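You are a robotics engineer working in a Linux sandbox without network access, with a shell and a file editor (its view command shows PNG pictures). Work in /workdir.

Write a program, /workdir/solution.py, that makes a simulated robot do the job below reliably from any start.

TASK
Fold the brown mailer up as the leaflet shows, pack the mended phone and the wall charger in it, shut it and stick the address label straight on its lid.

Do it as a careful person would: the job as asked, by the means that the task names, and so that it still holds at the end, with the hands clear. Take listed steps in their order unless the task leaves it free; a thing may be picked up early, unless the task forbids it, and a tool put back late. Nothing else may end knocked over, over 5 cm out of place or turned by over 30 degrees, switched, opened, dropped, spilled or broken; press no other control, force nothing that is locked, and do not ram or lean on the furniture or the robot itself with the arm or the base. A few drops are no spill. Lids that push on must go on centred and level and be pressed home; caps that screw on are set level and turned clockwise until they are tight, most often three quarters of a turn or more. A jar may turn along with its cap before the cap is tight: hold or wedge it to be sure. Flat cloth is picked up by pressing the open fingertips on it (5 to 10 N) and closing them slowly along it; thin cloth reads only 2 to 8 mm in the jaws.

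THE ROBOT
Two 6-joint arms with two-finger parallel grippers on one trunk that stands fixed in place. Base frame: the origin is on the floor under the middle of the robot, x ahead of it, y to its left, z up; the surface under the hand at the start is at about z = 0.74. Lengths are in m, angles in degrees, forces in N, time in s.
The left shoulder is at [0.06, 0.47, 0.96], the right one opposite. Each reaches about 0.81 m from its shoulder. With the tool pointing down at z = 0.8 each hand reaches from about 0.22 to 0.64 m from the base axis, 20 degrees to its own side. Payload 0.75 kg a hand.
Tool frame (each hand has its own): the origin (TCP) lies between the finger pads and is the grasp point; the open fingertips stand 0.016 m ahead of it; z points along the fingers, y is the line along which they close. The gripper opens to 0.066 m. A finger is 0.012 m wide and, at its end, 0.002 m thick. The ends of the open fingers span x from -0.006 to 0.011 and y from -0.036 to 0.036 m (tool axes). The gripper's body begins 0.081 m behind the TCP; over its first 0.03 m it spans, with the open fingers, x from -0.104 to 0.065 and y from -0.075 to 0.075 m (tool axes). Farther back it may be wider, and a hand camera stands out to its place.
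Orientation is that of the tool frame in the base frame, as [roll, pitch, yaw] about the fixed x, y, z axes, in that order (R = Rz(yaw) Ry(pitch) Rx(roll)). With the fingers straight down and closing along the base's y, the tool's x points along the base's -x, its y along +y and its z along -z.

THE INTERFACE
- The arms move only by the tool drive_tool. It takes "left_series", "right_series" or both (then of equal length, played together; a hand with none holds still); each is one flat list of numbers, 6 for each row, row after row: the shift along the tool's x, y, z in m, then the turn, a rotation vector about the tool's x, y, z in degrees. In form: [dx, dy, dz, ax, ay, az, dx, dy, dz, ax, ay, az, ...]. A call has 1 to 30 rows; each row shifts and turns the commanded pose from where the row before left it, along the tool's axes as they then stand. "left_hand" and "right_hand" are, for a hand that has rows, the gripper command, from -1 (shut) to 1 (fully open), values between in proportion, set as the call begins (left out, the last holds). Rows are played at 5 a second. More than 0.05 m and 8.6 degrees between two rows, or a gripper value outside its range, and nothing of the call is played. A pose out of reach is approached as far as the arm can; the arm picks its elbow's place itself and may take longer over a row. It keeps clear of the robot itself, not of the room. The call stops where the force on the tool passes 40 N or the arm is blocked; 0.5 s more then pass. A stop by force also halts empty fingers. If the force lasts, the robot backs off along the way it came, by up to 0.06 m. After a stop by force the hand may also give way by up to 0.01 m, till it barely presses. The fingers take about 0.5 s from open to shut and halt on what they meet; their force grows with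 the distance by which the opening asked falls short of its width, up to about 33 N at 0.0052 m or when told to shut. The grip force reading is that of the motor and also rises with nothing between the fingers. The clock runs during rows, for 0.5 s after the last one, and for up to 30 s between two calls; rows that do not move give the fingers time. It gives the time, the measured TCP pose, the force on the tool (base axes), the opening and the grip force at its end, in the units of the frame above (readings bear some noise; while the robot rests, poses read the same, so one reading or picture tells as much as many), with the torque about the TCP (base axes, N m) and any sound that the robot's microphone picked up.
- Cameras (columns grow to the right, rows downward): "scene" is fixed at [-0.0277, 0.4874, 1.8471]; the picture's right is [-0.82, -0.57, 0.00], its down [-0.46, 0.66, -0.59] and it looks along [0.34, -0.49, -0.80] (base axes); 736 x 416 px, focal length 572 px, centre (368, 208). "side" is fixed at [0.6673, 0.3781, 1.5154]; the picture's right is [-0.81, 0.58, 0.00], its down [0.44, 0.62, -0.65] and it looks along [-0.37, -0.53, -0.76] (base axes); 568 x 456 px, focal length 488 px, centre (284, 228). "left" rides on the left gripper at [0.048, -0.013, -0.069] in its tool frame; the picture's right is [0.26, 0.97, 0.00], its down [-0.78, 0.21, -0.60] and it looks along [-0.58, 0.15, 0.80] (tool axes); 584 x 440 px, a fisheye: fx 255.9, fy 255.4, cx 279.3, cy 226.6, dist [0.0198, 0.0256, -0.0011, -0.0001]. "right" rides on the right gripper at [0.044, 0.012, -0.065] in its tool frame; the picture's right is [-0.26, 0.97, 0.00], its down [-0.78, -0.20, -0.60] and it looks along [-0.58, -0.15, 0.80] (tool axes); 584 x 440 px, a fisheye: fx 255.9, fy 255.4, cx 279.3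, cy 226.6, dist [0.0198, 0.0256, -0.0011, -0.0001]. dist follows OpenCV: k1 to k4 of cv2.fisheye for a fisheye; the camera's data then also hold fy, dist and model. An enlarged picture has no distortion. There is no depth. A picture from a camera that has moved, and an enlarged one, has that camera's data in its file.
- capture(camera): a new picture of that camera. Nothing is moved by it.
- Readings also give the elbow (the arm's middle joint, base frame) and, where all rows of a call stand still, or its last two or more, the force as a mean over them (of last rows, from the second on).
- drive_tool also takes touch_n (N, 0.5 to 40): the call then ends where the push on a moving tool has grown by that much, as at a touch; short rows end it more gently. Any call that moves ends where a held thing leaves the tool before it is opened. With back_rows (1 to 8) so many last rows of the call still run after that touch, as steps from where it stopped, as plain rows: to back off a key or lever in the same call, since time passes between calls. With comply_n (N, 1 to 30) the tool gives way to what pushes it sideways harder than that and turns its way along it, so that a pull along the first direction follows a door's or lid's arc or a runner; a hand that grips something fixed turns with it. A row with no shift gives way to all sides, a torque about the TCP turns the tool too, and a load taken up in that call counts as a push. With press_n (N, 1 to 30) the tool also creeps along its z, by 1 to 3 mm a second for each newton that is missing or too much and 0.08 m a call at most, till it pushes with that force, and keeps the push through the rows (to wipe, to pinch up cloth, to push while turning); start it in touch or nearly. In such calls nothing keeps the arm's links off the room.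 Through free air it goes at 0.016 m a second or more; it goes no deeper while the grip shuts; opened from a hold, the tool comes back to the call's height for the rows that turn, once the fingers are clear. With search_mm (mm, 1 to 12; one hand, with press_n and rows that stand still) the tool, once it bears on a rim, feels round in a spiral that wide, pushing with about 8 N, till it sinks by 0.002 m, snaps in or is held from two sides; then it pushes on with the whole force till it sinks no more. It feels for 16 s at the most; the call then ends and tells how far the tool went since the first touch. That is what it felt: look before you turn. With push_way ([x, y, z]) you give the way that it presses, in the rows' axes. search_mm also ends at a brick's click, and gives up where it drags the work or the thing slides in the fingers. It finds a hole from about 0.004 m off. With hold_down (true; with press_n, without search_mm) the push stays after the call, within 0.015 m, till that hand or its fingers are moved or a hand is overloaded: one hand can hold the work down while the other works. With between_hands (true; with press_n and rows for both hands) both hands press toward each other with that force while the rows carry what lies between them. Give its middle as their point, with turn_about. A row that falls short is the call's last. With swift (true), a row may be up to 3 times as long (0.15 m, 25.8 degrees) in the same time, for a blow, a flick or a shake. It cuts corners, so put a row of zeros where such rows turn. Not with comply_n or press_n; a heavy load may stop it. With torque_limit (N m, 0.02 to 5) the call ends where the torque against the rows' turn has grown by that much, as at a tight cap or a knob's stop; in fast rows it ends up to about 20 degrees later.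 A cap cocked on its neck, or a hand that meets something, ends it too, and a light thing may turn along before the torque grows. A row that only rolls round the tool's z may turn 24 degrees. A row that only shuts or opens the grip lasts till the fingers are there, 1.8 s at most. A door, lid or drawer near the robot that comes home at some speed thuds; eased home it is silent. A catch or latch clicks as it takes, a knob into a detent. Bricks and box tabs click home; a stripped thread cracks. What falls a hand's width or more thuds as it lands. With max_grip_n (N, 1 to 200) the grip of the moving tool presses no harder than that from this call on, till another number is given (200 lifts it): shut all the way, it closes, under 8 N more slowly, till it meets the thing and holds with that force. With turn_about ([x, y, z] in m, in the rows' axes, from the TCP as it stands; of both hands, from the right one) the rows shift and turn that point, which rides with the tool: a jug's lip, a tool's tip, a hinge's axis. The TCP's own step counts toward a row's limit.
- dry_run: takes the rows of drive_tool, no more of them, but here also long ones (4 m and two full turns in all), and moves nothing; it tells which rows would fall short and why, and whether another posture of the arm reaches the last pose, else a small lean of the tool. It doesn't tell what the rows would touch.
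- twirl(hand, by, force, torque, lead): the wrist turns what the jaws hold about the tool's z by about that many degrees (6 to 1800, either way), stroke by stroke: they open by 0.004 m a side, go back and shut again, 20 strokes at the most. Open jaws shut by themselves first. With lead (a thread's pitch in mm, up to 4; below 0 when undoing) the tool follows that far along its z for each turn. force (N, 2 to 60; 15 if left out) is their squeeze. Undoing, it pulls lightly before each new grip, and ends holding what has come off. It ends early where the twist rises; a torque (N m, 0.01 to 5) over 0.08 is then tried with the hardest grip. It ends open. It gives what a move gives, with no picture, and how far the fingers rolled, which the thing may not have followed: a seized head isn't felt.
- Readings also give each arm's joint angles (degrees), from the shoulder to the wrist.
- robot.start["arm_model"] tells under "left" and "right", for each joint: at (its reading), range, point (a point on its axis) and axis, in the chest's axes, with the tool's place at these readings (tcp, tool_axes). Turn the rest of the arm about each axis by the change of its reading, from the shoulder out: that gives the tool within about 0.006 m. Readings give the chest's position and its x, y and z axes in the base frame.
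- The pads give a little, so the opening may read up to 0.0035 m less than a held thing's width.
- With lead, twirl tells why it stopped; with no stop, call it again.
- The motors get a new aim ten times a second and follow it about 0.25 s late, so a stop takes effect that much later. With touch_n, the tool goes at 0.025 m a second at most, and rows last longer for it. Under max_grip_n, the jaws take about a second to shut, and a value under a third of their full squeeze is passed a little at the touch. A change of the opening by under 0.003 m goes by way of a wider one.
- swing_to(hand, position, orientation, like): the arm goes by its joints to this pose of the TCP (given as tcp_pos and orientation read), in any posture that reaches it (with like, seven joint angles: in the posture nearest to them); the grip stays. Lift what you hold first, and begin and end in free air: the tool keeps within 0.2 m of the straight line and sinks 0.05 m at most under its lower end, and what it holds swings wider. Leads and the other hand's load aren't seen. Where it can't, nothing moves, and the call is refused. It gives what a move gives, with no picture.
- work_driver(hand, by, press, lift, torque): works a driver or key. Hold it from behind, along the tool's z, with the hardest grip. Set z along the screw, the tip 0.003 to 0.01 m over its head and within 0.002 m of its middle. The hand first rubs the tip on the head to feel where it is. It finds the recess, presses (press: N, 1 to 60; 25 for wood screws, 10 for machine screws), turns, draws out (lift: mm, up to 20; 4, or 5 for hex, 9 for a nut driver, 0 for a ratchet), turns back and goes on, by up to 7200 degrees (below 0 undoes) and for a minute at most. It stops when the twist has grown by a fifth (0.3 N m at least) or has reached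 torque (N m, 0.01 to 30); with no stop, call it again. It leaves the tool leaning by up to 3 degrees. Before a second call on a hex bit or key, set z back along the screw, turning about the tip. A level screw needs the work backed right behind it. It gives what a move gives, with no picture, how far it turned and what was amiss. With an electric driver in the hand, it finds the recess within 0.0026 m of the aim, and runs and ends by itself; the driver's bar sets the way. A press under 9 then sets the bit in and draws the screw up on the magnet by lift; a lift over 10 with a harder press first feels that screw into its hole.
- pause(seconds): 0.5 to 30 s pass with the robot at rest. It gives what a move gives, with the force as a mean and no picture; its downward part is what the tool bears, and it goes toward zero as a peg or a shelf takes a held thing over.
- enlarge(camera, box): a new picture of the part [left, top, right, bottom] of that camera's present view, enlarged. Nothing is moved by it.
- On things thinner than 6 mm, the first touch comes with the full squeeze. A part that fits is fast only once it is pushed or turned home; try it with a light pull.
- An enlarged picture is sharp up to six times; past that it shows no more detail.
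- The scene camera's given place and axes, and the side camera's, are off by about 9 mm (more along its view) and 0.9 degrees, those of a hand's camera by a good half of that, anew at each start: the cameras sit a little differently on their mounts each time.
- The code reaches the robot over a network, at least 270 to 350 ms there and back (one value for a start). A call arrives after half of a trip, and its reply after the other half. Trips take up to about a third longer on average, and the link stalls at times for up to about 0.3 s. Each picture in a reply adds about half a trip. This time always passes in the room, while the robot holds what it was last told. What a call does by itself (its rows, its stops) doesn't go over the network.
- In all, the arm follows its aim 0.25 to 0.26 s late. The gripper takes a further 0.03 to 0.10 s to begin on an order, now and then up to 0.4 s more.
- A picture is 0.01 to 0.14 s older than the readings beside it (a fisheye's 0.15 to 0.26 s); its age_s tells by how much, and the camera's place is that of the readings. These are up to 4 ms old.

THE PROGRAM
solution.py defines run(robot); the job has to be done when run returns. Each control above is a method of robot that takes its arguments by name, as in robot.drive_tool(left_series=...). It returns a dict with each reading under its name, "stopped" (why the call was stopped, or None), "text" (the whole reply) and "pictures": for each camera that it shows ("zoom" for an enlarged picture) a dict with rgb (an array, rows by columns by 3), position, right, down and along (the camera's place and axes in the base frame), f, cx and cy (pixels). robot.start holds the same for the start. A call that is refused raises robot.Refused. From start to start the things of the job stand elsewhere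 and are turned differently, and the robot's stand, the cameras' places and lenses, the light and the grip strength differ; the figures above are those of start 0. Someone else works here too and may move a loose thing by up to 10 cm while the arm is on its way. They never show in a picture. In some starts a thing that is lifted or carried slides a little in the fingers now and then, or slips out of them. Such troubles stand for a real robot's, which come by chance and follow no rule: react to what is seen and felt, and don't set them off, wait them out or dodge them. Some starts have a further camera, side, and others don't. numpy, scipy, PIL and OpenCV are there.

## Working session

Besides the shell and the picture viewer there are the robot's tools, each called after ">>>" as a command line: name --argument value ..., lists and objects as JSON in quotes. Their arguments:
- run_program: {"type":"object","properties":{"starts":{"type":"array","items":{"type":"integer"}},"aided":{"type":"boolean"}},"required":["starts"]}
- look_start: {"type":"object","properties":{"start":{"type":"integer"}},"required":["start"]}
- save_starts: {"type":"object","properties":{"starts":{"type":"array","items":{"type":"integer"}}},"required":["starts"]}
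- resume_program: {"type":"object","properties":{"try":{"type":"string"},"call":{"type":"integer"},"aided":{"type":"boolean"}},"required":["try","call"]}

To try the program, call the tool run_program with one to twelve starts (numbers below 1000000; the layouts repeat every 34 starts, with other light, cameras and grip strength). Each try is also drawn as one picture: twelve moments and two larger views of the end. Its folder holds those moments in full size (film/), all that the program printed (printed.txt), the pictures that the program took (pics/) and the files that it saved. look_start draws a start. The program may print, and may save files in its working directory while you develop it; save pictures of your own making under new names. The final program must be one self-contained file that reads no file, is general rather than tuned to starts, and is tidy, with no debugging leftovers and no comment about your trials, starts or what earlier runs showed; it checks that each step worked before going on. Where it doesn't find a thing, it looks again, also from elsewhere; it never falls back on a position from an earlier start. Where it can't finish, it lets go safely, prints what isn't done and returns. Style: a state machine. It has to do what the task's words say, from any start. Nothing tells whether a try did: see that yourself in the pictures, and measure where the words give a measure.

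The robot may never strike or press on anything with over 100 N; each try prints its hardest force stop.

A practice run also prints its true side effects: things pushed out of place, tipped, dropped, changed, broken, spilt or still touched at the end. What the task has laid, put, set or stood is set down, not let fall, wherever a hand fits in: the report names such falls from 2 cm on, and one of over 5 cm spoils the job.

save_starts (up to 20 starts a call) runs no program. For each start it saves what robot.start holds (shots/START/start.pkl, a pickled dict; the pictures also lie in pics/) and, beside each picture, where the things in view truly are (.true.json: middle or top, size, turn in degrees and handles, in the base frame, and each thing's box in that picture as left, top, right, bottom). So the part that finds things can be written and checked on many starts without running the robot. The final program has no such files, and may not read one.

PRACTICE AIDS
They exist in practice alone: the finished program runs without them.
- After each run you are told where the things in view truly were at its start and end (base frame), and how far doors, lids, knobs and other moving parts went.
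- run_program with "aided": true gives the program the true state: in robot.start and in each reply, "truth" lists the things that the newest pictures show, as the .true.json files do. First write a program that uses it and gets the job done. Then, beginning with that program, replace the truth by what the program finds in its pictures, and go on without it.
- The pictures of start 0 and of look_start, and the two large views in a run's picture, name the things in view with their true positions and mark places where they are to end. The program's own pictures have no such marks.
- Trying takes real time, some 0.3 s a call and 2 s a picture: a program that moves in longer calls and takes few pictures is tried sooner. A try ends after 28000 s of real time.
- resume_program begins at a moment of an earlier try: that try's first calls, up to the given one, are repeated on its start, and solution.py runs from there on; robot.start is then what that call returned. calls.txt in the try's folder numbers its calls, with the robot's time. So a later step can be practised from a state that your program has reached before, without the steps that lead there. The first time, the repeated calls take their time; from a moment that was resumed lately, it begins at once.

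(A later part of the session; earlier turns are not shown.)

```bash
cd /workdir; cat src/track.py src/things.py src/bench.py src/sight.py
```

```text
# ---------------------------------------------------------------- following the mailer

RANGES = {'front': (0, 112), 'back': (0, 100), 'lid': (-70, 96), 'tuck': (-10, 120), 'outer': (0, 96), 'ear': (-45, 120), 'wing': (-10, 120)}
SIDE_SHAPES = ((0, 0, 0), (52, 38, 70), (90, 90, 90))   # flat, sprung open and locked: outer wall, top and inner wall
CHAIN = ('outer', 'top', 'inner')
ROLLED = (*CHAIN, 'front ear', 'back ear')
ANGLES = slice(3, 3 + len(NAMES))


def locked(folds):
    """The creases that rolled sides keep as they are."""
    rolled = [s for s in SIDES if min(folds[f'{s} outer'], folds[f'{s} inner']) > 80]
    return [f'{s} {part}' for s in rolled for part in ROLLED] + ['front', 'back'] * bool(rolled)


class Fit:
    """A guess at the mailer's place and folds and at the cameras' poses, held against pictures.

    x: the place (m, m, degrees), the angles and a correction for each camera; doubt: how far x may be from its start."""

    def __init__(self, pictures, box, folds, near):
        cameras = [np.repeat([0.0006, 0.002], 3) * (1 if near is None else 0.5 if p.name == near else 2) for p in pictures]
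        angles = [0.7 if folds[name] == 0 or name in locked(folds) and name not in WALLS else 6 for name in NAMES]
        self.pictures, self.doubt = pictures, np.r_[0.01, 0.01, 4, angles, np.ravel(cameras)]
        self.scales = [p.f[0] / 1000 / max(0.13, apart(p.T, box)[0]) for p in pictures]
        self.x = self.start = np.r_[where(box), [folds[name] for name in NAMES], np.zeros(6 * len(pictures))]

    def but(self, changes):
        other = copy.copy(self)
        other.x, other.start, other.doubt = self.x.copy(), self.start.copy(), self.doubt.copy()
        for name, value in changes.items():
            k = slice(3) if name == 'place' else 3 + NAMES.index(name)
            other.x[k] = other.start[k] = value
            other.doubt[k] = self.doubt[k] if name == 'place' else 8 if value else 0.7
        return other

    @property
    def box(self):
        return on_table(*self.x[:3])

    @property
    def folds(self):
        return dict(zip(NAMES, self.x[ANGLES].tolist()))

    def views(self):
        """Each picture with its camera where this guess has it, and its pixels per millimetre at the mailer."""
        for p, d, scale in zip(self.pictures, self.x[ANGLES.stop:].reshape(-1, 6), self.scales):
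            view = copy.copy(p)
            view.T = p.T @ nudge(d)
            yield view, scale

    def refined(self, *reaches):
        """The guess moved till its edges lie on those of the pictures, sought within these millimetres."""
        fit = copy.copy(self)
        for reach in reaches:
            J, error, scale, weight = fit.misfit(reach)
            step = np.zeros(len(fit.x))
            for k in range(5):
                w = weight * (1 + ((error + J @ step) / np.maximum(1, scale / (1.5 + k))) ** 2) ** -2 / np.maximum(2, scale / 1.5) ** 2
                H = J.T @ (J * w[:, None]) + np.diag(fit.doubt ** -2.)
                step = -np.linalg.solve(H, J.T @ (w * error) + (fit.x - fit.start) / fit.doubt ** 2)
            fit.x = fit.x + step
        return fit

    def misfit(self, reach):
        """For each edge point found: how its error changes with x, that error, the pixels searched and its weight."""
        box, folds, parts = self.box, self.folds, []
        frames = box @ np.array(list(panel_poses(folds).values()))
        hinges = np.array([(apply(T, p.pivot), T[:3, :3] @ p.axis) for T, p in zip(frames, PANELS.values())])
        hinges[0] = apply(box, HEEL), -box[:3, 0]
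        for i, (view, scale) in enumerate(self.views()):
            pixels = int(np.clip(reach * scale, 3, 20))
            edges = match_edges(view, box, folds, pixels)
            X, normal, target, panel, strength = (values[edges.strength > 0] for values in edges)
            error, slope = edge_errors(view, X, normal, target)
            turns = np.radians(np.cross(X, slope) @ hinges[:, 1].T - slope @ np.cross(hinges[:, 1], hinges[:, 0]).T)
            J = np.zeros((len(X), len(self.x)))
            J[:, :2], J[:, 2] = slope[:, :2], np.radians(np.cross(X - box[:3, 3], slope)[:, 2])
            J[:, ANGLES] = turns * CARRIES[panel]
            slope = slope @ view.T[:3, :3]
            J[:, ANGLES.stop + 6 * i:][:, :6] = -np.hstack([slope, np.cross(apply(inv(view.T), X), slope)])
            parts.append((J, error, np.full(len(X), pixels), strength))
        return map(np.concatenate, zip(*parts))

    def edges(self, reach=1.5):
        """For each panel, how many of its edge points are in view, and how many of them are found."""
        counts = np.zeros((2, len(NAMES)))
        for view, scale in self.views():
            edges = match_edges(view, self.box, self.folds, int(np.clip(reach * scale + 1, 3, 20)))
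            counts += [np.bincount(edges.panel, weights, len(NAMES)) for weights in (None, np.minimum(1.5 * edges.strength, 1))]
        return counts

    def areas(self):
        """For each panel, how many square centimetres of it the pictures show as bare table, and how many as card."""
        outlines, areas = [apply(self.box @ T, OUTLINES[name]) for name, T in panel_poses(self.folds).items()], np.zeros((2, len(NAMES)))
        for view, scale in self.views():
            drawn, middles = np.zeros(view.small.shape, np.uint8), apply(inv(view.T), [X.mean(0) for X in outlines])
            for k in np.argsort(-np.linalg.norm(middles, axis=1)):
                if middles[k, 2] > 0:
                    cv2.fillPoly(drawn, [np.int32(view.pixels(outlines[k]).clip(-999, 2000) * 4)], int(k) + 1, shift=3)
            areas += [np.bincount(drawn[sign * view.small > 0.5], None, len(NAMES) + 1)[1:] / (5 * scale) ** 2 for sign in (-1, 1)]
        return areas

    def cover(self):
        return self.areas().sum(1) @ [-2.5, 1.2]

    def score(self, reach=1.5):
        return self.edges(reach).sum(1) @ [-0.4, 1] + self.cover()

    def borne_out(self, crease='floor', few=10):
        """The share of edge points that are found on what a crease carries; it is low also where only few are in view."""
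        shown, found = self.edges()[:, CARRIES[:, NAMES.index(crease)]].sum(1)
        return found / (shown + few)

    def others(self, crease):
        """Guesses with other angles of one crease."""
        guesses = [self.but({crease: a}) for a in np.arange(*RANGES[crease.split()[-1]], 6 if crease in ('back', 'lid') else 9)]
        if crease == 'back':
            return [g.but({'floor': 0}) for g in guesses] + [self.but({'back': a, 'floor': a}) for a in (16, 22, 28, 34, 40)]
        if crease.endswith('outer'):
            return guesses + [self.but({crease.replace('outer', part): a for part, a in zip(CHAIN, shape)}) for shape in SIDE_SHAPES]
        return guesses

    def scanned(self, crease, named):
        """The best guess over all angles of one crease. A crease that was not expected to change needs plainer proof."""
        guesses, k = self.others(crease), 3 + NAMES.index(crease)
        scores = np.array([g.score(3) for g in guesses])
        peaks = np.flatnonzero(scores == ndimage.maximum_filter1d(scores, 3))
        rivals = [guesses[i].refined(6, 3, 2) for i in peaks[np.argsort(-scores[peaks])[:2]]]
        rivals = [g for g in rivals if named or g.borne_out(crease) > 0.55]
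        return max([self] + rivals, key=lambda g: g.score() - (6 if named else 16) * min(1, abs(g.x[k] - self.x[k]) / 15))

    def mended(self, creases):
        """The guess with the named creases scanned, and those whose panels the pictures speak against."""
        fit = self
        for k, crease in enumerate(NAMES):
            if crease.split()[-1] in RANGES and (crease.endswith('outer') or crease not in locked(fit.folds)):
                shown, found, bare, covered = np.vstack([fit.edges(), fit.areas()])[:, CARRIES[:, k]].sum(1)
                if crease in creases or found + 3 < 0.7 * shown or bare > 0.1 * covered + 2:
                    fit = fit.scanned(crease, crease in creases)
        return fit

    def searched(self):
        """Guesses moved to where, within a wide range, this shape covers card and no table."""
        round_about = lambda fit, step, n, turns: [fit.but({'place': fit.x[:3] + d}) for d in grid(*[step * np.arange(-n, n + 1)] * 2, turns)]
        for fit in sorted(round_about(self, 0.035, 3, (-20, 0, 20)), key=Fit.cover)[-3:]:
            for step, turn in ((0.014, 7), (0.007, 3), (0.005, 2)):
                fit = max(round_about(fit, step, 1, (-turn, 0, turn)), key=Fit.cover)
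            yield fit


def track(pictures, box, folds, creases, near):
    """The fit of the mailer to the pictures; the named creases may have any angle, and the near hand's picture counts most."""
    starts = [Fit(pictures, box, folds, near)]
    if 10 < folds['back'] < 50:
        starts = [starts[0].but({'floor': a}) for a in (0, folds['back'])]
    best = lambda guesses: max(guesses, key=Fit.score)
    fit = best(start.refined(10, 7, 4, 3, 2) for start in starts)
    if fit.borne_out() < 0.6:
        fit = best([fit] + [guess.refined(10, 7, 4, 3, 2) for start in starts for guess in start.searched()])
    return fit.mended(creases).refined(2)

# ---------------------------------------------------------------- finding the phone, the charger and the label

TOPS = {'phone': (0.107, 0.045), 'charger': (0.05, 0.033), 'label': (0.052, 0.074)}
BORDERS = {name: [np.insert(v, 2, 0, 1) for v in along_outline(np.multiply(size, [(-.5, -.5), (.5, -.5), (.5, .5), (-.5, .5)]), 0.004)]
           for name, size in TOPS.items()}
SLIDES = np.eye(6)[[0, 1, 5]] * [1, 1, 1, 1, 1, 22]     # ways to shift and turn a face, each by about as much
PLAIN = 0.3                                             # the least contrast of a thing that is there


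def likeness(picture, name):
    """For each pixel, how much it looks like a thing: the phone is dull grey, the others are white."""
    if name == 'phone':
        return np.min([(picture.warmth + 0.3) / 0.15, (0.2 - picture.warmth) / 0.07, 4 * (1 - picture.white)], axis=0).clip(0, 1)
    return np.minimum(picture.white * (1.4 if name == 'charger' else 1), 1)


def contrast(views, name, frames, width):
    """For each frame of a thing's top face and each point of its border: how much more like the thing it is inside than outside,
    and how well the pictures show that point."""
    X, out = BORDERS[name]
    total, count = 0, 0
    for picture, image in views:
        eye = apply(inv(frames[0]), picture.T[:3, 3])
        low = (name == 'charger') * (np.sum((eye - X) * out, 1) > 0) * (0.002 - SIZES[name][2])
        px = np.array([picture.pixels(carried(frames, X + low[:, None] * UP + w * width * out)) for w in (-1, -0.35, 0.35, 1)])
        sharpness = min(1, picture.f[0] / np.linalg.norm(eye) / 1500) * (eye[2] > 0.2 * np.linalg.norm(eye))
        shown = picture.read(picture.clear, px).min(0) * sharpness ** 2
        total, count = total + shown * np.tensordot([0.5, 0.5, -0.5, -0.5], picture.read(image, px), 1), count + shown
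    return total, count


def fit_face(pictures, name, T, ways=SLIDES):
    """The pose near T at which a thing's top face fits the pictures best, and the contrast along its weaker sides."""
    views, moves = [(p, likeness(p, name)) for p in pictures], grid(*[(0, -1, 1)] * len(ways)) @ ways
    for step in (0.005, 0.005, 0.003, 0.003, 0.002, 0.001, 0.001, 0.0005, 0.0005):
        frames = T @ np.array([nudge(step * move) for move in moves])
        total, count = contrast(views, name, frames, 0.001 + 1.6 * step)
        T = frames[np.argmax(total.sum(1) / (count.sum(1) + 1))]
    total, count = (np.bincount(np.unique(BORDERS[name][1].round(), axis=0, return_inverse=True)[1].ravel(), values[0])
                    for values in contrast(views, name, T[None], 0.004))
    return T, np.sort(total / (count + 0.3))[:2].mean()


def top_of(name, T):
    return raised(T, 1000 * SIZES[name][2])


def seek(pictures, name, allowed):
    """The pose on the table at which the pictures show a thing best, among the map's allowed cells, and its contrast."""
    height = SIZES[name][2]
    chart, count = from_above(pictures, [likeness(p, name) for p in pictures], height)
    X, out = BORDERS[name]
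    face, ring = np.vstack([X * 0.85, X * 0.45]), X + 0.009 * out
    layers = [(chart, face, 1 / len(face)), (chart + 0.4 * (count < 0.5), ring, -1 / len(ring))]
    if name == 'label':
        feeder = grid((-0.044, -0.036, 0.036, 0.044), np.arange(0, 0.08, 0.008), [0])
        layers.append((from_above(pictures, [likeness(p, 'phone') for p in pictures], height)[0], feeder, 0.4 / len(feeder)))
    places = best_matches(layers, range(-180, 180 * (name == 'label'), 10), allowed, 3)
    starts = [top_of(name, T) @ pose(R=rot([0, 0, a])) for _, T in places for a in ((0, 1, 2) if name == 'charger' else (0,))]
    T, plain = max((fit_face(pictures, name, T) for T in starts), key=lambda found: found[1])
    return on_table(*where(T)), plain

# ---------------------------------------------------------------- moving about the bench

class Bench(Hands):
    """Both hands, with what is known of the mailer and of the things round it."""

    def __init__(self, robot):
        super().__init__(robot)
        self.box, self.folds, self.room = None, dict.fromkeys(NAMES, 0.), None

    def spare(self, T, gap, X, load):
        """The least distance of a hand and its load from the points X, the table, the robot's stand and the things about."""
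        P = hand_points(T, gap)
        near = X[np.abs(X - apply(T, [0, 0, -0.08])).max(1) < 0.2]
        distances = [P[:, 2] - TABLE, np.maximum(P[:, 0] - STAND_FRONT, P[:, 2] - STAND_TOP), hand_distance(T, gap, near)]
        if self.room:
            distances.append(self.room.clearance(P))
        if load:
            distances.append(block_distance(T @ load[0], load[1], near))
        return np.concatenate(distances).min()

    def parking(self, side, like=None, beside=None):
        """A pose beside the mailer, and beside the place it is to go to, from which the hand's camera sees it."""
        y = -SIGN[side] * max(-SIGN[side] * T[1, 3] for T in (self.box, self.box if beside is None else beside))
        T = on_table(0.3, np.clip(y, -0.12, 0.06), -90) @ hand(side, [220, 70, 200], (40, 12), -95)
        T[:3, 3] += np.clip(-SIGN[side] * (y - T[1, 3]) + 0.22, 0, 0.1) * np.array([0, -SIGN[side], 0.7])
        return T if like is None else pose(T[:3, 3], axes(T[:3, 2], like[:3, 1]))

    def routes(self, side, A, B):
        """Poses to go by from A to B: first plain ones, then ever more roundabout ones."""
        over = lambda T, h: raised(T, max(0, h - (T[2, 3] - TABLE) * 1000))
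        yield []
        for h in (60, 110, 160):
            yield [over(A, h), over(B, h)]
        for h, back in grid([0, 110, 160], [0, 50]):
            yield [over(backed(A, back), h), self.parking(side, A), self.parking(side, B), over(backed(B, back), h)]
        chance = np.random.default_rng(0)
        for k in range(150):
            out, into = (raised(backed(T, chance.uniform(0, 90)), chance.uniform(0, 30 + k)) for T in (A, B))
            middle = between(out, into, chance.uniform())
            middle[:3, 3] += chance.uniform([-0.12, -0.12, 0], [0.08, 0.12, 0.14])
            yield [out, middle, into]

    def travel(self, side, T, gap=None):
        """Take a hand to a pose by a way that is clear, and set its opening."""
        arm, other = self.arm[side], self.arm[OTHER[side]]
        gap = arm.grip if gap is None else gap
        A, goal = arm.goal, arm.posture(T)
        if goal is None:
            raise Trouble(f'the {side} hand cannot reach {np.round(T[:3, 3], 3)}')
        X = np.vstack([hand_points(other.T, other.gap), card_points(self.box, self.folds)])
        spare = lambda P: self.spare(P, max(gap, arm.gap), X, arm.load)
        ends = [(spare(E), E) for E in (A, T)]
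        best, most = None, -0.012
        for k, route in enumerate(self.routes(side, A, T)):
            stops = [arm.aim] + [arm.posture(P) for P in route] + [goal]
            if any(q is None for q in stops):
                continue
            path, least = [], 1
            for a, b in zip(stops, stops[1:]):
                n = max(np.abs(b - a).max() / 0.13, apart(arm.true(a), arm.true(b))[0] / 0.03)
                path += list(np.linspace(a, b, int(np.ceil(n)) + 1)[1:])
            for P in map(arm.true, path):
                least = min(least, spare(P) - min(0.02, *(e + 0.15 * apart(P, E)[0] for e, E in ends)))
                if least < most:
                    break
            else:
                best, most = path or [goal], least
            if most > -0.001 - 1e-4 * k:
                break
        if k > 9: print('route',k,round(most*1000))  #dev
        if best is None:
            raise Trouble(f'the {side} hand finds no clear way to {np.round(T[:3, 3], 3)}')
        self.lead({side: best}, {side: gap}, {side: np.zeros(3)}, free=True, wait=1)

    def park(self, *sides, beside=None):
        for side in sides:
            T = self.parking(side, beside=beside)
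            if np.divide(apart(self.arm[side].goal, T), (0.03, 5)).max() > 1:
                self.travel(side, T)

    def work(self, side, poses, push=None, gap=None, **options):
        """Lead a hand through poses in the mailer's frame; push is a force in that frame, mirrored for the left hand."""
        force = None if push is None else {side: self.box[:3, :3] @ np.multiply(push, [SIGN[side], 1, 1])}
        self.go({side: [self.box @ T for T in poses]}, force=force, grip=None if gap is None else {side: gap}, **options)

    def bear_down(self, force, *sides):
        self.go({}, force={s: -force * UP for s in sides}, wait=1)

    def relax(self, *sides):
        """Stop pushing, so that the hands stay where they are."""
        for s in sides:
            self.arm[s].trim = np.zeros(6)
        self.lead({s: [self.arm[s].q] for s in sides}, force={s: np.zeros(3) for s in sides})

    def lift_off(self, *sides):
        self.relax(*sides)
        self.go({s: [raised(self.arm[s].goal, h) for h in (5, 25)] for s in sides}, step=0.012)

    def back_off(self, side, height=0.09):
        """Draw a hand back along its fingers till their tips are at this height."""
        arm = self.arm[side]
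        T = arm.goal
        far = np.clip((TABLE + height - T[2, 3]) / -T[2, 2] * 1000, 20, 110)
        ends = [raised(backed(T, f * far), (f - 1) * far * T[2, 2]) for f in (1, 0.6, 0.3, 0)]
        self.go({side: next((end for end in ends if arm.solve(end) is not None and arm.ease(end[None])[0] > 0), raised(T, 25))}, sliding=True)

# ---------------------------------------------------------------- seeing

# Hand poses from which a hand's camera looks at the blank: tip (mm), lean, spin.
VIEWS = (((260, 60, 190), (0, -15), -90), ((150, 10, 150), (45, 0), -90), ((110, 130, 160), (30, -30), -90),
         ((0, 70, 150), (40, -15), -140), ((70, 90, 150), (20, 5), 180), ((130, 60, 210), (5, -20), 185),
         ((120, 30, 150), (10, 10), -90), ((40, 30, 160), (20, -25), -20), ((110, 50, 150), (10, -5), 35),
         ((60, 40, 220), (25, -10), -60))
# How far off joints, arm base, hand camera and fixed camera may be.
ARM_DOUBT = np.r_[np.radians([1.5, 1, 1, 3, 2, 4]), [0.003] * 3, np.radians([0.4] * 3), [0.005] * 3, np.radians([0.5] * 3)]
CAMERA_DOUBT = np.r_[0.008, 0.008, 0.015, np.radians([0.9] * 3)]


class Sight(Bench):
    """Finds the true places of cameras, hands and things."""

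    def __init__(self, robot):
        super().__init__(robot)
        self.cameras = robot.start['pictures']
        self.fixed = [name for name in self.cameras if name not in SIDES]
        self.nominal = {name: camera_pose(data) for name, data in self.cameras.items()}
        for side, arm in self.arm.items():
            self.nominal[side] = inv(arm.measured @ TIP) @ self.nominal[side]
        self.mount, self.trusted = dict(self.nominal), []

    def eye(self, name, q=None):
        return self.arm[name].true(q) @ self.mount[name] if name in SIDES else self.mount[name]

    def picture(self, name, data):
        q = self.arm[name].q if name in SIDES else None
        picture = Picture(data, self.eye(name, q), np.vstack([STAND_BALLS] + [arm.balls() for arm in self.arm.values()]))
        picture.name, picture.q = name, q
        return picture

    def capture(self, name):
        return self.picture(name, self.robot.capture(camera=name)['pictures'][name])

    def close_up(self, name, X):
        """A fixed camera's enlarged picture of these points."""
        whole = self.picture(name, self.cameras[name])
        px, size = whole.pixels(X), np.array(whole.clear.shape[::-1])
        half = size / 2 * np.clip(((np.ptp(px, axis=0) + 30) / size).max(), 0.25, 0.9)
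        middle = np.clip((px.min(0) + px.max(0)) / 2, half, size - half)
        box = np.r_[middle - half, middle + half].astype(int).tolist()
        return self.picture(name, self.robot.enlarge(camera=name, box=box)['pictures']['zoom'])

    def share_in_view(self, name, X):
        picture = self.picture(name, self.cameras[name])
        return picture.read(picture.free, picture.pixels(X)).mean()

    def tour(self):
        """Pictures of the blank and its surroundings from all cameras, with the hands high above the table."""
        frame = on_table(np.clip(self.box[0, 3], 0.29, 0.33), np.clip(self.box[1, 3], -0.12, 0.08), -90)
        card, pictures, best = card_points(self.box, {}), [], dict.fromkeys(self.fixed, -1)
        self.park(*SIDES)
        for side in SIDES:
            for T in [frame @ hand(side, *view) for view in VIEWS] + [self.parking(side)]:
                if self.arm[side].ease(T[None])[0] > 3:
                    self.travel(side, T, OPEN)
                    pictures.append(self.capture(side))
                for name in self.fixed:
                    share = self.share_in_view(name, card)
                    if share > best[name] + 0.2:
                        best[name] = share
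                        pictures += [self.capture(name), self.close_up(name, card)]
        return pictures

    def adjust(self, x):
        """Take these corrections for the blank, the arms and the cameras."""
        self.box = on_table(*x[:3])
        for (side, arm), d in zip(self.arm.items(), x[3:39].reshape(2, 18) * ARM_DOUBT):
            shoulder = pose(arm.chain.points[1])
            arm.offset, arm.base = d[:6], shoulder @ nudge(d[6:12]) @ inv(shoulder)
            self.mount[side] = self.nominal[side] @ nudge(d[12:])
        for name, d in zip(self.fixed, x[39:].reshape(-1, 6) * CAMERA_DOUBT):
            self.mount[name] = self.nominal[name] @ nudge(d)

    def calibrate(self, pictures):
        """Find the corrections under which all pictures show the blank in one place. Gives how many of a hand's do, at least."""
        x = np.r_[where(self.box), np.zeros(36 + 6 * len(self.fixed))]
        self.adjust(x)
        for p in pictures:
            turn_to_blank(p, self.box)
        for reaches in ((14, 10, 7, 5, 3, 3), (7, 5, 3, 3), (4, 3, 3)):
            fits = []
            for p in pictures:
                H, count = fit_to_blank(p, self.box, reaches)
                doubt = 4 * np.linalg.inv(H) + np.diag(np.repeat([0.0003, 0.001], 3) ** 2)
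                if count > 40:
                    fits.append((p, inv(self.box) @ p.T, np.linalg.inv(np.linalg.cholesky(doubt))))

            def misfits(x):
                self.adjust(x)
                return np.array([W @ deviation(self.box @ T, self.eye(p.name, p.q)) for p, T, W in fits]).reshape(-1, 6)

            def residuals(x):
                r = misfits(x)
                return np.r_[(r / (1 + np.sum(r * r, 1, keepdims=True) / 25) ** 0.4).ravel(), x[3:]]
            x = least_squares(residuals, x, x_scale=np.r_[0.003, 0.003, 0.5, np.ones(len(x) - 3)], max_nfev=25).x
            agree = np.linalg.norm(misfits(x), axis=1) < 8
            for p in pictures:
                p.T = self.eye(p.name, p.q)
        sound = Counter(fit[0].name for ok, fit in zip(agree, fits) if ok)
        self.trusted = [name for name in self.fixed if sound[name]]
        return min(sound[side] for side in SIDES)

    def pictures_of(self, X, hands=SIDES):
        """Pictures from these hands' cameras, and from the fixed ones that have the points in view."""
        return [self.capture(side) for side in hands] + [self.close_up(c, X) for c in self.trusted if self.share_in_view(c, X) > 0.25]
```

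```bash
cd /workdir; cat src/plan.py src/dev5.py src/truth5.py src/run5.py
```

```text
# ---------------------------------------------------------------- making room to work

PLACES = grid(np.arange(0.25, 0.425, 0.0125), np.arange(-0.26, 0.17, 0.02), np.arange(-135, -44, 5))
RESTS = grid(np.arange(0.22, 0.62, 0.02), np.arange(-0.5, 0.05, 0.02), np.arange(-180, 180, 30))
FLOOR = np.column_stack([PANELS['floor'].outline, np.zeros(4)])
AMPLE = 0.016
HALF_TURNS = (np.eye(4), np.diag([-1., -1, 1, 1]))
GOODS = ('phone', 'charger')
DRAG_SPOTS = ((115, 20), (115, -25), (105, 80), (100, 165), (58, 85), (58, 160), (58, 20))


def outline_points(folds):
    frames = np.array(list(panel_poses(folds).values()))
    return (np.einsum('nij,nj->ni', frames[RIM_PANEL, :3, :3], RIM) + frames[RIM_PANEL, :3, 3])[RIM_CREASE == 0][::3]


def footprint(name):
    return lattice(*np.outer(SIZES[name][:2], [-0.5, 0.5]), (0.008, 0.008), step=0.012)


class Planner(Sight):
    """Chooses places at which the hands can do a step, and moves the mailer and the goods there.

    A need is a hand, its pose in the frame of a thing and its opening."""

    def __init__(self, robot):
        super().__init__(robot)
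        self.holder, self.held, self.borrowed, self.spoilt = None, None, None, []

    def card_margin(self, frames, but=(), off=()):
        """The room round the mailer at each of many frames; it is also to keep off open hands at the poses off."""
        edges = self.room.clearance(carried(frames, outline_points(self.folds)), but).min(1)
        margin = np.minimum(edges, self.room.support(carried(frames, FLOOR)).min(1))
        for T in off:
            k = np.flatnonzero(margin > -0.01)
            X = carried(frames[k], card_points(np.eye(4), self.folds)[::5])
            margin[k] = np.minimum(margin[k], hand_distance(T, OPEN, X.reshape(-1, 3)).reshape(X.shape[:2]).min(1).clip(0.018) - 0.013)
        return margin

    def hand_margin(self, frames, needs, margin=AMPLE, but=()):
        """The room that the needs leave, at most the given margin, for each of many frames."""
        frames = np.array(frames)
        margin = np.minimum(margin, np.full(len(frames), AMPLE))
        for side, T, _ in needs:
            k = np.flatnonzero(margin > -0.01)
            if len(k):
                margin[k] = np.minimum(margin[k], (self.arm[side].ease(frames[k] @ T) - 2) * 0.002)
            if T[2, 3] < 0.004:
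                margin[k] = np.minimum(margin[k], self.room.support(carried(frames[k], apply(T, FINGERTIPS))).min(1))
        for side, T, gap in needs:
            k = np.flatnonzero(margin > -0.01)
            X = carried(frames[k], hand_points(T, gap))
            stand = np.maximum(X[..., 0] - STAND_FRONT - 0.004, X[..., 2] - STAND_TOP).min(1)
            margin[k] = np.min([margin[k], 2 * stand, self.room.clearance(X, but).min(1) - 0.003], axis=0)
        return margin

    def best_place(self, ways, but=(), off=()):
        """Of several ways, each a list of needs, the one with most room; the place for it and its margin."""
        here = where(self.box)
        places = np.vstack([here, PLACES])
        frames = frames_at(places)
        card = np.minimum(self.card_margin(frames, but, off), AMPLE)
        tight = max(0, 0.004 - self.card_margin(frames[:1], but)[0])
        held = [self.grasp(self.holder)] if self.holder else []
        for f in (1, 0.8, 0.6, 0.4, 0.2):
            k = 1 + np.flatnonzero(card[1:] > -0.01)
            passing = frames_at(here + f * (places[k] - here))
            card[k] = np.minimum(card[k], 3 * (self.card_margin(passing, but) + tight))
            if f in (1, 0.6):
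                card[k] = self.hand_margin(passing, held, card[k], but)
        cost = 0.03 * np.linalg.norm((places - here) * [1, 1, 0.002], axis=1) + 1e-4 * np.abs(places[:, 2] + 90)
        cost[0] -= 0.007
        for place in self.spoilt:
            cost += 0.008 * np.exp(-np.sum(((places - place) / [0.04, 0.06, 15]) ** 2, 1))
        margins = np.array([self.hand_margin(frames, needs, card, but) for needs in ways.values()])
        scores = np.minimum(margins, 10 * margins) - cost - 0.001 * np.arange(len(ways))[:, None]
        way, k = np.unravel_index(scores.argmax(), scores.shape)
        return list(ways)[way], frames[k] if k else None, margins[way, k]

    def make_room(self, ways, off=()):
        """Move the mailer to where one of the ways can be done. Gives that way."""
        for _ in range(6):
            way, place, margin = self.best_place(ways, (), off)
            if margin < 0.0049 and set(GOODS) & set(self.room.things):
                other_way, other_place, wider = self.best_place(ways, GOODS)
                if wider > margin + (0.005 if margin > 0 else 0.001):
                    end = self.box if other_place is None else other_place
                    self.clear_away(np.vstack([card_points(between(self.box, end, f), self.folds) for f in np.linspace(0, 1, 5)]
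                                              + [hand_points(end @ T, gap) for _, T, gap in ways[other_way]]))
            print('room',way,None if place is None else where(place)*[1e3,1e3,1],round(margin*1000))  #dev
            if margin < -0.004:
                raise Trouble('there is no room to work')
            if place is None:
                return way
            if not self.holder and min(self.folds['front'], self.folds['back']) > 45 and self.folds['lid'] < 60:
                holds = [(s, holding(s, self.folds['front'], u, 25, tilt), 0.036) for tilt in (0, 6) for u in (45, 0, -45) for s in SIDES
                         if not 15 < self.folds[f'{s} outer'] < 80]
                (side, T, _), room = self.roomiest(holds, [self.box, place], [1, 0.2])
                if room > 0 or max(self.folds[f'{s} outer'] for s in SIDES) > 15:
                    self.take_hold(side, T)
                    continue
            self.move(place)
            if self.hand_margin([self.box], ways[way], self.card_margin(self.box[None], (), off))[0] > min(0.005, margin - 0.003):
                return way
        raise Trouble('the mailer does not go where it is put')

    # ---- moving the mailer

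    def grasp(self, side):
        return side, inv(self.box) @ self.arm[side].T, self.arm[side].gap

    def look(self, *creases, near=None):
        super().look(*creases, near=near)
        self.held = self.grasp(self.holder)[1] if self.holder else None

    def follow(self):
        """The mailer has gone along with the hand that holds it."""
        self.box = on_table(*where(self.arm[self.holder].T @ inv(self.held)))

    def sweep(self, side, at, way, angles, force, most):
        """Push a flap round: at gives the hand's pose for an angle and way the push. A hand that lags pushes harder."""
        for start, a in zip(angles, angles[1:]):
            for poses in ([at(x) for x in np.linspace(start, a, 4)[1:]], [at(a)], [at(a)]):
                self.work(side, poses, force * np.array(way(a)), step=0.012)
                self.follow()
                lag = (self.box @ at(a) - self.arm[side].T)[:3, 3] @ unit(self.arm[side].force)
                force = np.clip(force + 70 * (lag - 0.001), 0.5, most)
                if lag < 0.005:
                    break
            self.st(f'{a:.0f} F{force:.1f}', side)  #dev

    def roomiest(self, needs, frames, weights=1):
        """Of several needs, the one with most room at all the frames, and its margin; earlier ones are liked better."""
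        margins = np.array([(AMPLE + (self.hand_margin(frames, [need]) - AMPLE) * weights).min() for need in needs])
        k = np.argmax(np.minimum(margins, 10 * margins) - 0.001 * np.arange(len(needs)))
        return needs[k], margins[k]

    def reach(self, side, T, gap):
        """Travel to a pose in the mailer's frame, and make sure that the mailer is still there."""
        before = self.box
        self.travel(side, self.box @ T, gap)
        if not self.holder:
            self.look(near=side)
            if np.divide(apart(before, self.box), (0.012, 4)).max() > 1:
                raise Trouble('the mailer has been moved')

    def press(self, force, *needs):
        """Set fingertips on the card and bear down."""
        for side, T, gap in needs:
            self.reach(side, raised(T, 18 + 1000 * max(0, 0.0515 - T[1, 3]) * sind(self.folds['floor'])), gap)
        self.go({side: [self.box @ raised(T, h) for h in (6, 2, -1.5)] for side, T, _ in needs}, step=0.005)
        self.folds['floor'] = 0
        self.bear_down(force, *(side for side, _, _ in needs))

    def carry(self, sides, place, weight, friction):
        """Move the hands that are on the mailer so that it comes to a place."""
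        grasps = {s: inv(self.box) @ self.arm[s].goal for s in sides}
        pull = {s: (place @ T - self.box @ T)[:3, 3] for s, T in grasps.items()}
        self.go({}, force={s: friction * d / (np.linalg.norm(d) + 0.01) - weight * UP for s, d in pull.items()})
        self.go({s: [between(self.box, place, f) @ T for f in (0.25, 0.5, 0.75, 1)] for s, T in grasps.items()}, step=0.013, turn=4)
        self.box = place
        self.settle(*sides, within=0.004, tries=2)

    def move(self, place):
        """Take the mailer to a place, or as far toward it as there is room: by its front wall, or by pressing on it."""
        if self.holder:
            self.park(OTHER[self.holder], beside=place)
            self.relax(self.holder)
            self.carry([self.holder], place, 1, 0)
            return self.look()
        if self.folds['lid'] > 60:
            choices = [[(s, hand(s, [0, 0, 61], (10, 0), 180, low=True), 0.06) for s in BOTH]]
        else:
            spots = DRAG_SPOTS[:None if self.folds['back'] < 8 else 2]
            choices = [[(s, on_card(s, u, v, (20, lean)), 0) for u, v in spots for lean in (-10, 15)] for s in SIDES]
        for part in (1, 0.6, 0.3):
            frames = [between(self.box, place, part * f) for f in (0, 0.5, 1)]
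            needs, margins = zip(*(self.roomiest(choice, frames) for choice in choices))
            if min(margins) > 0:
                break
        sides = [side for side, _, _ in needs]
        self.park(*SIDES)
        self.press(6, *needs)
        for _ in range(3):
            self.carry(sides, frames[-1], 6, 3 / len(sides))
            self.look()
            if np.divide(apart(self.box, frames[-1]), (0.004, 2)).max() < 1:
                break
        self.lift_off(*sides)
        self.park(*sides)
        self.look()

    def take_hold(self, side, T):
        self.park(OTHER[side])
        self.reach(side, backed(T, 50), 0.036)
        self.work(side, [T], step=0.015)
        self.settle(side, within=0.002)
        if self.close(side, 0, wait=4) < 0.0008:
            raise Trouble('the front wall is not between the fingers')
        self.holder, self.folds['front'] = side, 90
        self.look()

    def hold(self, side, u=45, lean=25):
        """Have the front wall between the fingers of this hand."""
        if self.holder == side and np.divide(apart(self.grasp(side)[1], holding(side, 90, u, lean)), (0.015, 4)).max() < 1:
            return
        self.make_room({side: [(side, holding(side, 80, u, lean), 0.036)]})
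        self.let_go()
        self.take_hold(side, holding(side, self.folds['front'], u, lean))

    def let_go(self):
        side, self.holder = self.holder, None
        if side:
            self.relax(side)
            self.close(side, 0.036)
            self.back_off(side)
            self.park(side)
            self.look('front')

    # ---- moving the goods

    def grip_margin(self, name, frames, lean, mailer=True):
        """The room for the hand to grip a thing at each of many frames; the mailer may be left out."""
        margin = self.hand_margin(frames, [('right', gripping(lean, z), OPEN) for z in (5, 50)], but=[name])
        card, k = card_points(self.box, self.folds), np.flatnonzero(margin > -0.01)
        if mailer and len(k):
            X = carried(np.array(frames)[k], np.vstack([hand_points(gripping(lean, z), OPEN)[::2] for z in (5, 50)]))
            near = cKDTree(card[card[:, 2] > TABLE + 0.006]).query(X, distance_upper_bound=0.04)[0]
            margin[k] = np.minimum(margin[k], near.min(1) - 0.014)
        return margin

    def grips(self, name, mailer=True):
        """The ways to pick a thing up: for each lean of the hand that has room, the frame in which to grip it."""
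        frames = [self.room.things[name] @ turn for turn in HALF_TURNS]
        margins = {lean: self.grip_margin(name, frames, lean, mailer) for lean in (8, -8, 20, -20)}
        return {lean: frames[margin.argmax()] for lean, margin in margins.items() if margin.max() > 0.002}

    def rest_margin(self, name, frames):
        """The room round a thing at each of many frames."""
        rim = carried(frames, footprint(name))
        card = cKDTree(card_points(self.box, self.folds)[:, :2]).query(rim[..., :2])[0] - 0.008
        return np.min([self.room.support(rim) - 0.006, self.room.clearance(rim, [name]), card], axis=0).min(1)

    def fetch(self, name):
        """Slide a thing that cannot be gripped where it lies to a spot nearby where it can."""
        here = where(self.room.things[name])
        shifts = grid(np.arange(-0.12, 0.121, 0.012), np.arange(-0.12, 0.121, 0.012), [0])
        margin = np.max([self.grip_margin(name, frames_at(here + shifts) @ turn, 8) for turn in HALF_TURNS], axis=0)
        margin = np.min([margin] + [self.rest_margin(name, frames_at(here + f * shifts)) + 0.02 * (1 - f) for f in (0.3, 0.6, 1)], axis=0)
        shift = shifts[np.argmax(margin - 0.05 * np.linalg.norm(shifts, axis=1))]
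        print('fetch',name,here*[1e3,1e3,1],shift*1e3,round(margin.max()*1000))  #dev
        ends = [on_table(*here[:2] + d, -90) for d in (0, shift[:2])]
        top = SIZES[name][2] * 1000
        tips = [('right', hand('right', [0, 0, top], lean, low=True), 0) for lean in ((10, 0), (0, 25), (35, -30))]
        T = max(tips, key=lambda need: self.hand_margin(ends, [need], but=[name]).min())[1]
        self.travel('right', raised(ends[0] @ T, 20), 0)
        self.settle('right', within=0.003)
        self.go({'right': [raised(ends[0] @ T, h) for h in (5, -1)]}, step=0.005)
        self.go({}, force={'right': 20 * shift - 4 * UP}, wait=1)
        self.go({'right': raised(ends[1] @ T, -1)}, step=0.01)
        self.lift_off('right')
        self.room.things[name] = on_table(*here + shift)
        self.park('right')
        raise Again

    def pick(self, name, lean):
        arm = self.arm['right']
        frame = self.grips(name)[lean]
        self.travel('right', frame @ gripping(lean, 45), OPEN)
        self.settle('right', within=0.003)
        found = self.find(name, near='right')
        found = min((found @ turn for turn in HALF_TURNS), key=lambda F: apart(F, frame)[1])
        if np.divide(apart(found, frame), (0.015, 12)).max() > 1:
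            raise Trouble(f'the {name} has been moved')
        self.go({'right': found @ gripping(lean, 25)})
        self.settle('right', within=0.0015)
        self.go({'right': found @ gripping(lean, 5)}, step=0.008)
        if abs(self.close('right', 0, wait=5) - SIZES[name][1]) > 0.007:
            raise Trouble(f'the {name} is not between the fingers')
        self.borrowed, arm.load = ('right', arm.goal), (inv(arm.goal) @ self.room.things.pop(name), SIZES[name])

    def put(self, name, T, height):
        """Set the held thing down from above, so that the hand ends at a pose."""
        self.go({'right': raised(self.arm['right'].goal, height)}, step=0.015)
        self.travel('right', raised(T, height))
        self.settle('right', within=0.002)
        self.go({'right': raised(T, 22)}, step=0.015)
        self.go({'right': T}, step=0.006, wait=1)
        if abs(self.arm['right'].gap - SIZES[name][1]) > 0.007:
            raise Slipped(f'the {name} has slipped out')
        self.close('right', min(OPEN, self.arm['right'].gap + 0.007), wait=3)
        self.borrowed = None
        self.go({'right': raised(T, 20)}, step=0.008)
        self.go({'right': raised(T, height + 10)})

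    def clear_away(self, used):
        """If one of the goods lies near these points, set it aside."""
        used = used[used[:, 2] < TABLE + 0.04]
        away = {name: block_distance(T, SIZES[name], used).min() for name, T in self.room.things.items() if name in GOODS}
        name = min(away, key=away.get)
        if away[name] > 0.012:
            return
        self.let_go()
        self.find(name)
        lean = next(iter(self.grips(name)), None)
        if lean is None:
            self.fetch(name)
        frames = frames_at(RESTS)
        margin = np.minimum(self.grip_margin(name, frames, lean), self.rest_margin(name, frames) - 0.008)
        free = cKDTree(used[:, :2]).query(carried(frames, footprint(name))[..., :2])[0].min(1)
        k = np.argmax(np.minimum(free, 0.1) + 20 * np.minimum(margin, 0.006))
        print('aside',name,RESTS[k],free[k],margin[k])  #dev
        if margin[k] > 0 and free[k] > max(away[name], 0) + 0.006:
            self.pick(name, lean)
            self.put(name, frames[k] @ gripping(lean, 5.5), 30)
            self.room.things[name] = frames[k]
            self.park('right')
            raise Again

import pickle,zlib,time,traceback,sys
np.set_printoptions(precision=1,suppress=True,linewidth=170)
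_out=[]; _print=print
def print(*a): _out.append(' '.join(str(x) for x in a))
SHORT={'back wall':'back','front wall':'front','tuck flap':'tuck','lid':'lid'}
for _n in SIDES: SHORT.update({_n+' '+a:_n+' '+b for a,b in (('outer wall','outer'),('wall top','top'),('inner wall','inner'),('front ear','front ear'),('back ear','back ear'),('lid wing','wing'))})
LONG={'phone':'mended phone','charger':'wall charger','label':'address label'}
def abbr(k): return k.replace('left ','L').replace('right ','R').replace('front ear','fear').replace('back ear','bear')
class Spy:
    def __init__(s,robot):
        s.r=robot; s.start=robot.start; s.Refused=robot.Refused; s.truth={}; s.when={}; s.n=0; s.t=0; s.note(robot.start); s.snaps={}; s.looks=[]; s.log=[]
        if 'arm_model' not in s.start: s.start={**s.start,**pickle.loads(zlib.decompress(RESUME[2]))}
    def note(s,r):
        for t in r.get('truth') or []: n=t['name'].replace('brown mailer ',''); s.truth[n]=t; s.when[n]=s.n
        if 't' in r: s.t=r['t']
        for k in r:
            if 'sound' in k or 'heard' in k: print(f'  #{s.n} SOUND',r[k])
        if r.get('stopped'): print(f'  #{s.n} STOP',r['stopped'][:90])
    def __getattr__(s,n):
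        def f(**k):
            r=getattr(s.r,n)(**k); s.n+=1; s.note(r); s.log.append((s.n,n,k,{a:b for a,b in r.items() if a not in('pictures','text','truth')})); return r
        return f
    def ang(s,since=-1): return {SHORT[k]:v['now'] for k,v in s.truth.items() if k in SHORT and s.when[k]>=since}
    def box(s):
        m=s.truth['brown mailer']; A=[];Bp=[]; last=max(s.when[n] for n in s.truth if n in SHORT or n=='brown mailer')
        for n,t in s.truth.items():
            if s.when[n]<last: continue
            sg=-1 if 'left' in n else 1; n=n.replace('left ','').replace('right ','')
            c={'outer wall':(88.3,0),'back wall':(0,51.5),'front wall':(0,-51.5)}.get(n)
            if c: A.append((sg*c[0]/1000,(51.5-(51.5-c[1])*cosd(m['tilt']))/1000)); Bp.append(t['pivot'][:2])
            if n=='brown mailer': A.append((0,.0515*(1-cosd(m['tilt'])))); Bp.append(t['centre'][:2])
        if len(A)<3: return on_table(*m['centre'][:2],m['yaw'])
        A=np.array(A)@[1,1j];Bp=np.array(Bp)@[1,1j]; a=np.angle(np.sum((Bp-Bp.mean())*np.conj(A-A.mean()))); t=Bp.mean()-A.mean()*np.exp(1j*a)
        return on_table(t.real,t.imag,np.degrees(a))
    def thing(s,n): t=s.truth[LONG[n]]; return on_table(*t['centre'][:2],t['yaw'])
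_Job=Job
class Job(_Job):
    def __init__(s,robot):
        _Job.__init__(s,robot); s.D=np.eye(4); s.shown={}; s.now='survey'
        if RESUME:
            d=pickle.loads(zlib.decompress(RESUME[1])); robot.n=RESUME[0]; robot.truth=d.pop('truth'); robot.when=dict.fromkeys(robot.truth,0); robot.note(robot.start)
            for h,a in d.pop('arms').items(): s.arm[h].__dict__.update(a)
            things=d.pop('things'); s.__dict__.update(d); s.room=Room(*s.relief,things)
        s.aided=bool(robot.truth)
    def snap(s):
        if s.room: s.robot.snaps[s.robot.n]=zlib.compress(pickle.dumps({**{k:v for k,v in s.__dict__.items() if k not in ('arm','robot','room','cameras')},'truth':s.robot.truth,'things':s.room.things,
            'arms':{h:{k:v for k,v in a.__dict__.items() if k!='chain'} for h,a in s.arm.items()}}))
    def picture(s,name,data):
        p=_Job.picture(s,name,data); p.n=s.robot.n;  p.meta={k:v for k,v in data.items() if k!='rgb'}; return p
    def keep(s,kind,P,**k):
        r=s.robot; t={'box':s.D@r.box(),'folds':r.ang(),'fresh':list(r.ang(P[0].n)),'things':{n:r.truth.get(l) for n,l in LONG.items()},'D':s.D,'tilt':r.truth['brown mailer']['tilt']} if s.aided else None
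        r.looks.append(dict(kind=kind,state=s.now,pics=[(p.n,p.name,p.q,p.T,np.float32(p.balls),p.meta) for p in P],box=s.box,folds=dict(s.folds),truth=t,holder=s.holder,
            things=dict(s.room.things) if s.room else {},hands={h:(a.T,a.gap) for h,a in s.arm.items()},**k))
    def calibrate(s,P):
        n=_Job.calibrate(s,P)
        if s.aided: s.D=s.box@inv(s.robot.box())
        print('cal',n,s.trusted,(where(s.box)-where(inv(s.D)@s.box))*[1e3,1e3,1]); s.keep('cal',P); return n
    def st(s,tag='',*hs):
        o=''; r=s.robot; s.snap()
        for h in hs or SIDES:
            a=s.arm[h]; g=(inv(s.box)@a.goal)[:3,3]*1000; p=(inv(s.box)@a.T)[:3,3]*1000
            o+=f" {h[0]} {p[0]:.0f},{p[1]:.0f},{p[2]:.0f} e({p[0]-g[0]:.0f},{p[1]-g[1]:.0f},{p[2]-g[2]:.0f}) g{a.gap*1000:.1f}/{a.squeeze:.0f}"
        print(f" #{r.n} {abbr(tag)}{o}",s.news())
    def news(s):
        if not s.aided: return ''
        r=s.robot; D=where(inv(s.box)@s.D@r.box())*[1e3,1e3,1]; tilt=r.truth['brown mailer']['tilt']; new={k:v for k,v in r.ang().items() if abs(v-s.shown.get(k,0))>2}; s.shown.update(new)
        return (f"box({D[0]:.0f},{D[1]:.0f},{D[2]:.0f}{',t%d'%tilt if tilt else ''}) " if abs(D).max()>1.5 or tilt else '')+' '.join(f"{abbr(k)}={v:.0f}" for k,v in new.items())
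    def find_all(s,P):
        th={n:s.D@s.robot.thing(n) for n in LONG}; th['feeder']=th['label']@pose([0,.045,0]); return th
    def find(s,name,near=None):
        P=s.pictures_of(apply(s.room.things[name],footprint(name))+SIZES[name]*UP); s.keep('find',P,name=name,near=near)
        T=s.room.things[name]=s.D@s.robot.thing(name)
        if name=='label': s.room.things['feeder']=T@pose([0,.045,0])
        return T
    def label_in_hand(s,grip):
        P=s.pictures_of(apply(s.box@LABEL_SPOT,footprint('label'))); s.keep('inhand',P,grip=grip); t=s.robot.truth['address label']
        print('inhand',apply(inv(s.arm['left'].T@label_in_fingers(grip))@s.D,t['centre'])*1000,t['yaw']-where(inv(s.D)@s.box)[2]); return np.eye(4)
    def check_label(s):
        P=s.pictures_of(apply(s.box@LABEL_SPOT,footprint('label'))); s.keep('stuck',P); t=s.robot.truth['address label']
        print('label',apply(inv(s.robot.box()),t['centre'])*1000,t['yaw']-where(s.robot.box())[2],t['size'])
    def check_packed(s,name,T):
        P=s.pictures_of(apply(T,footprint(name))); s.keep('packed',P,name=name,T=T); t=s.robot.truth[LONG[name]]
        print('packed',apply(inv(s.robot.box()),t['centre'])*1000,round(t['yaw']-where(s.robot.box())[2]),t['tilt'])
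def _look(s,*creases,near=None):
    P=s.pictures_of(card_points(s.box,s.folds)); s.keep('look',P,creases=creases,near=near); n=s.news()
    if n: print(f'  #{s.robot.n} look',n)
    s.box=s.D@s.robot.box(); s.folds.update(s.robot.ang(P[0].n)); t=s.robot.truth['brown mailer']['tilt']; s.folds['floor']=t*(t>4)
    if t>45 and not s.holder: raise SystemExit
Sight.look=_look
def _wrap(name):
    f=getattr(Job,name)
    def g(s):
        if name!='recover': s.now=name; s.snap(); print(f'== #{s.robot.n} t{s.robot.t:.0f} {name}')
        if name==STOP: raise SystemExit
        try: return f(s)
        except (Trouble,s.robot.Refused) as e: print('  !!',[(x.name,x.lineno) for x in traceback.extract_tb(e.__traceback__)][1:4],s.news()); raise
    setattr(Job,name,g)
for _n in 'survey clear_table crease_front crease_back stand_front stand_back fold_ears fold_sides fold_wings fold_tuck pack shut stick_label press_label recover'.split(): _wrap(_n)
if RESUME: Job.survey=lambda s:START or s.now
_Room=Room.__init__
def _room(s,table,heights,things): _Room(s,table,heights,things); JOBS[-1].relief=table,np.float16(heights)
Room.__init__=_room; JOBS=[]; _ji=Job.__init__
def _jinit(s,robot): JOBS.append(s); _ji(s,robot)
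Job.__init__=_jinit; _run=run
def run(robot):
    robot=Spy(robot)
    try: _run(robot); print(f'== #{robot.n} t{robot.t:.0f} end',{abbr(k):round(v) for k,v in robot.ang().items()})
    except SystemExit: pass
    except Exception: print([(f.name,f.lineno) for f in traceback.extract_tb(sys.exc_info()[2])][1:],repr(sys.exc_info()[1])[:200])
    finally:
        keep={k:v for k,v in robot.start.items() if k in('arm_model','chest position')}; keep['pictures']={c:{**v,'rgb':v['rgb']*0} for c,v in JOBS[-1].cameras.items()}
        pickle.dump((robot.log,robot.looks),open('log.pkl','wb')); pickle.dump((robot.snaps,zlib.compress(pickle.dumps(keep))),open('snaps.pkl','wb')); open('out.txt','w').write('\n'.join(_out)+'\n')
```

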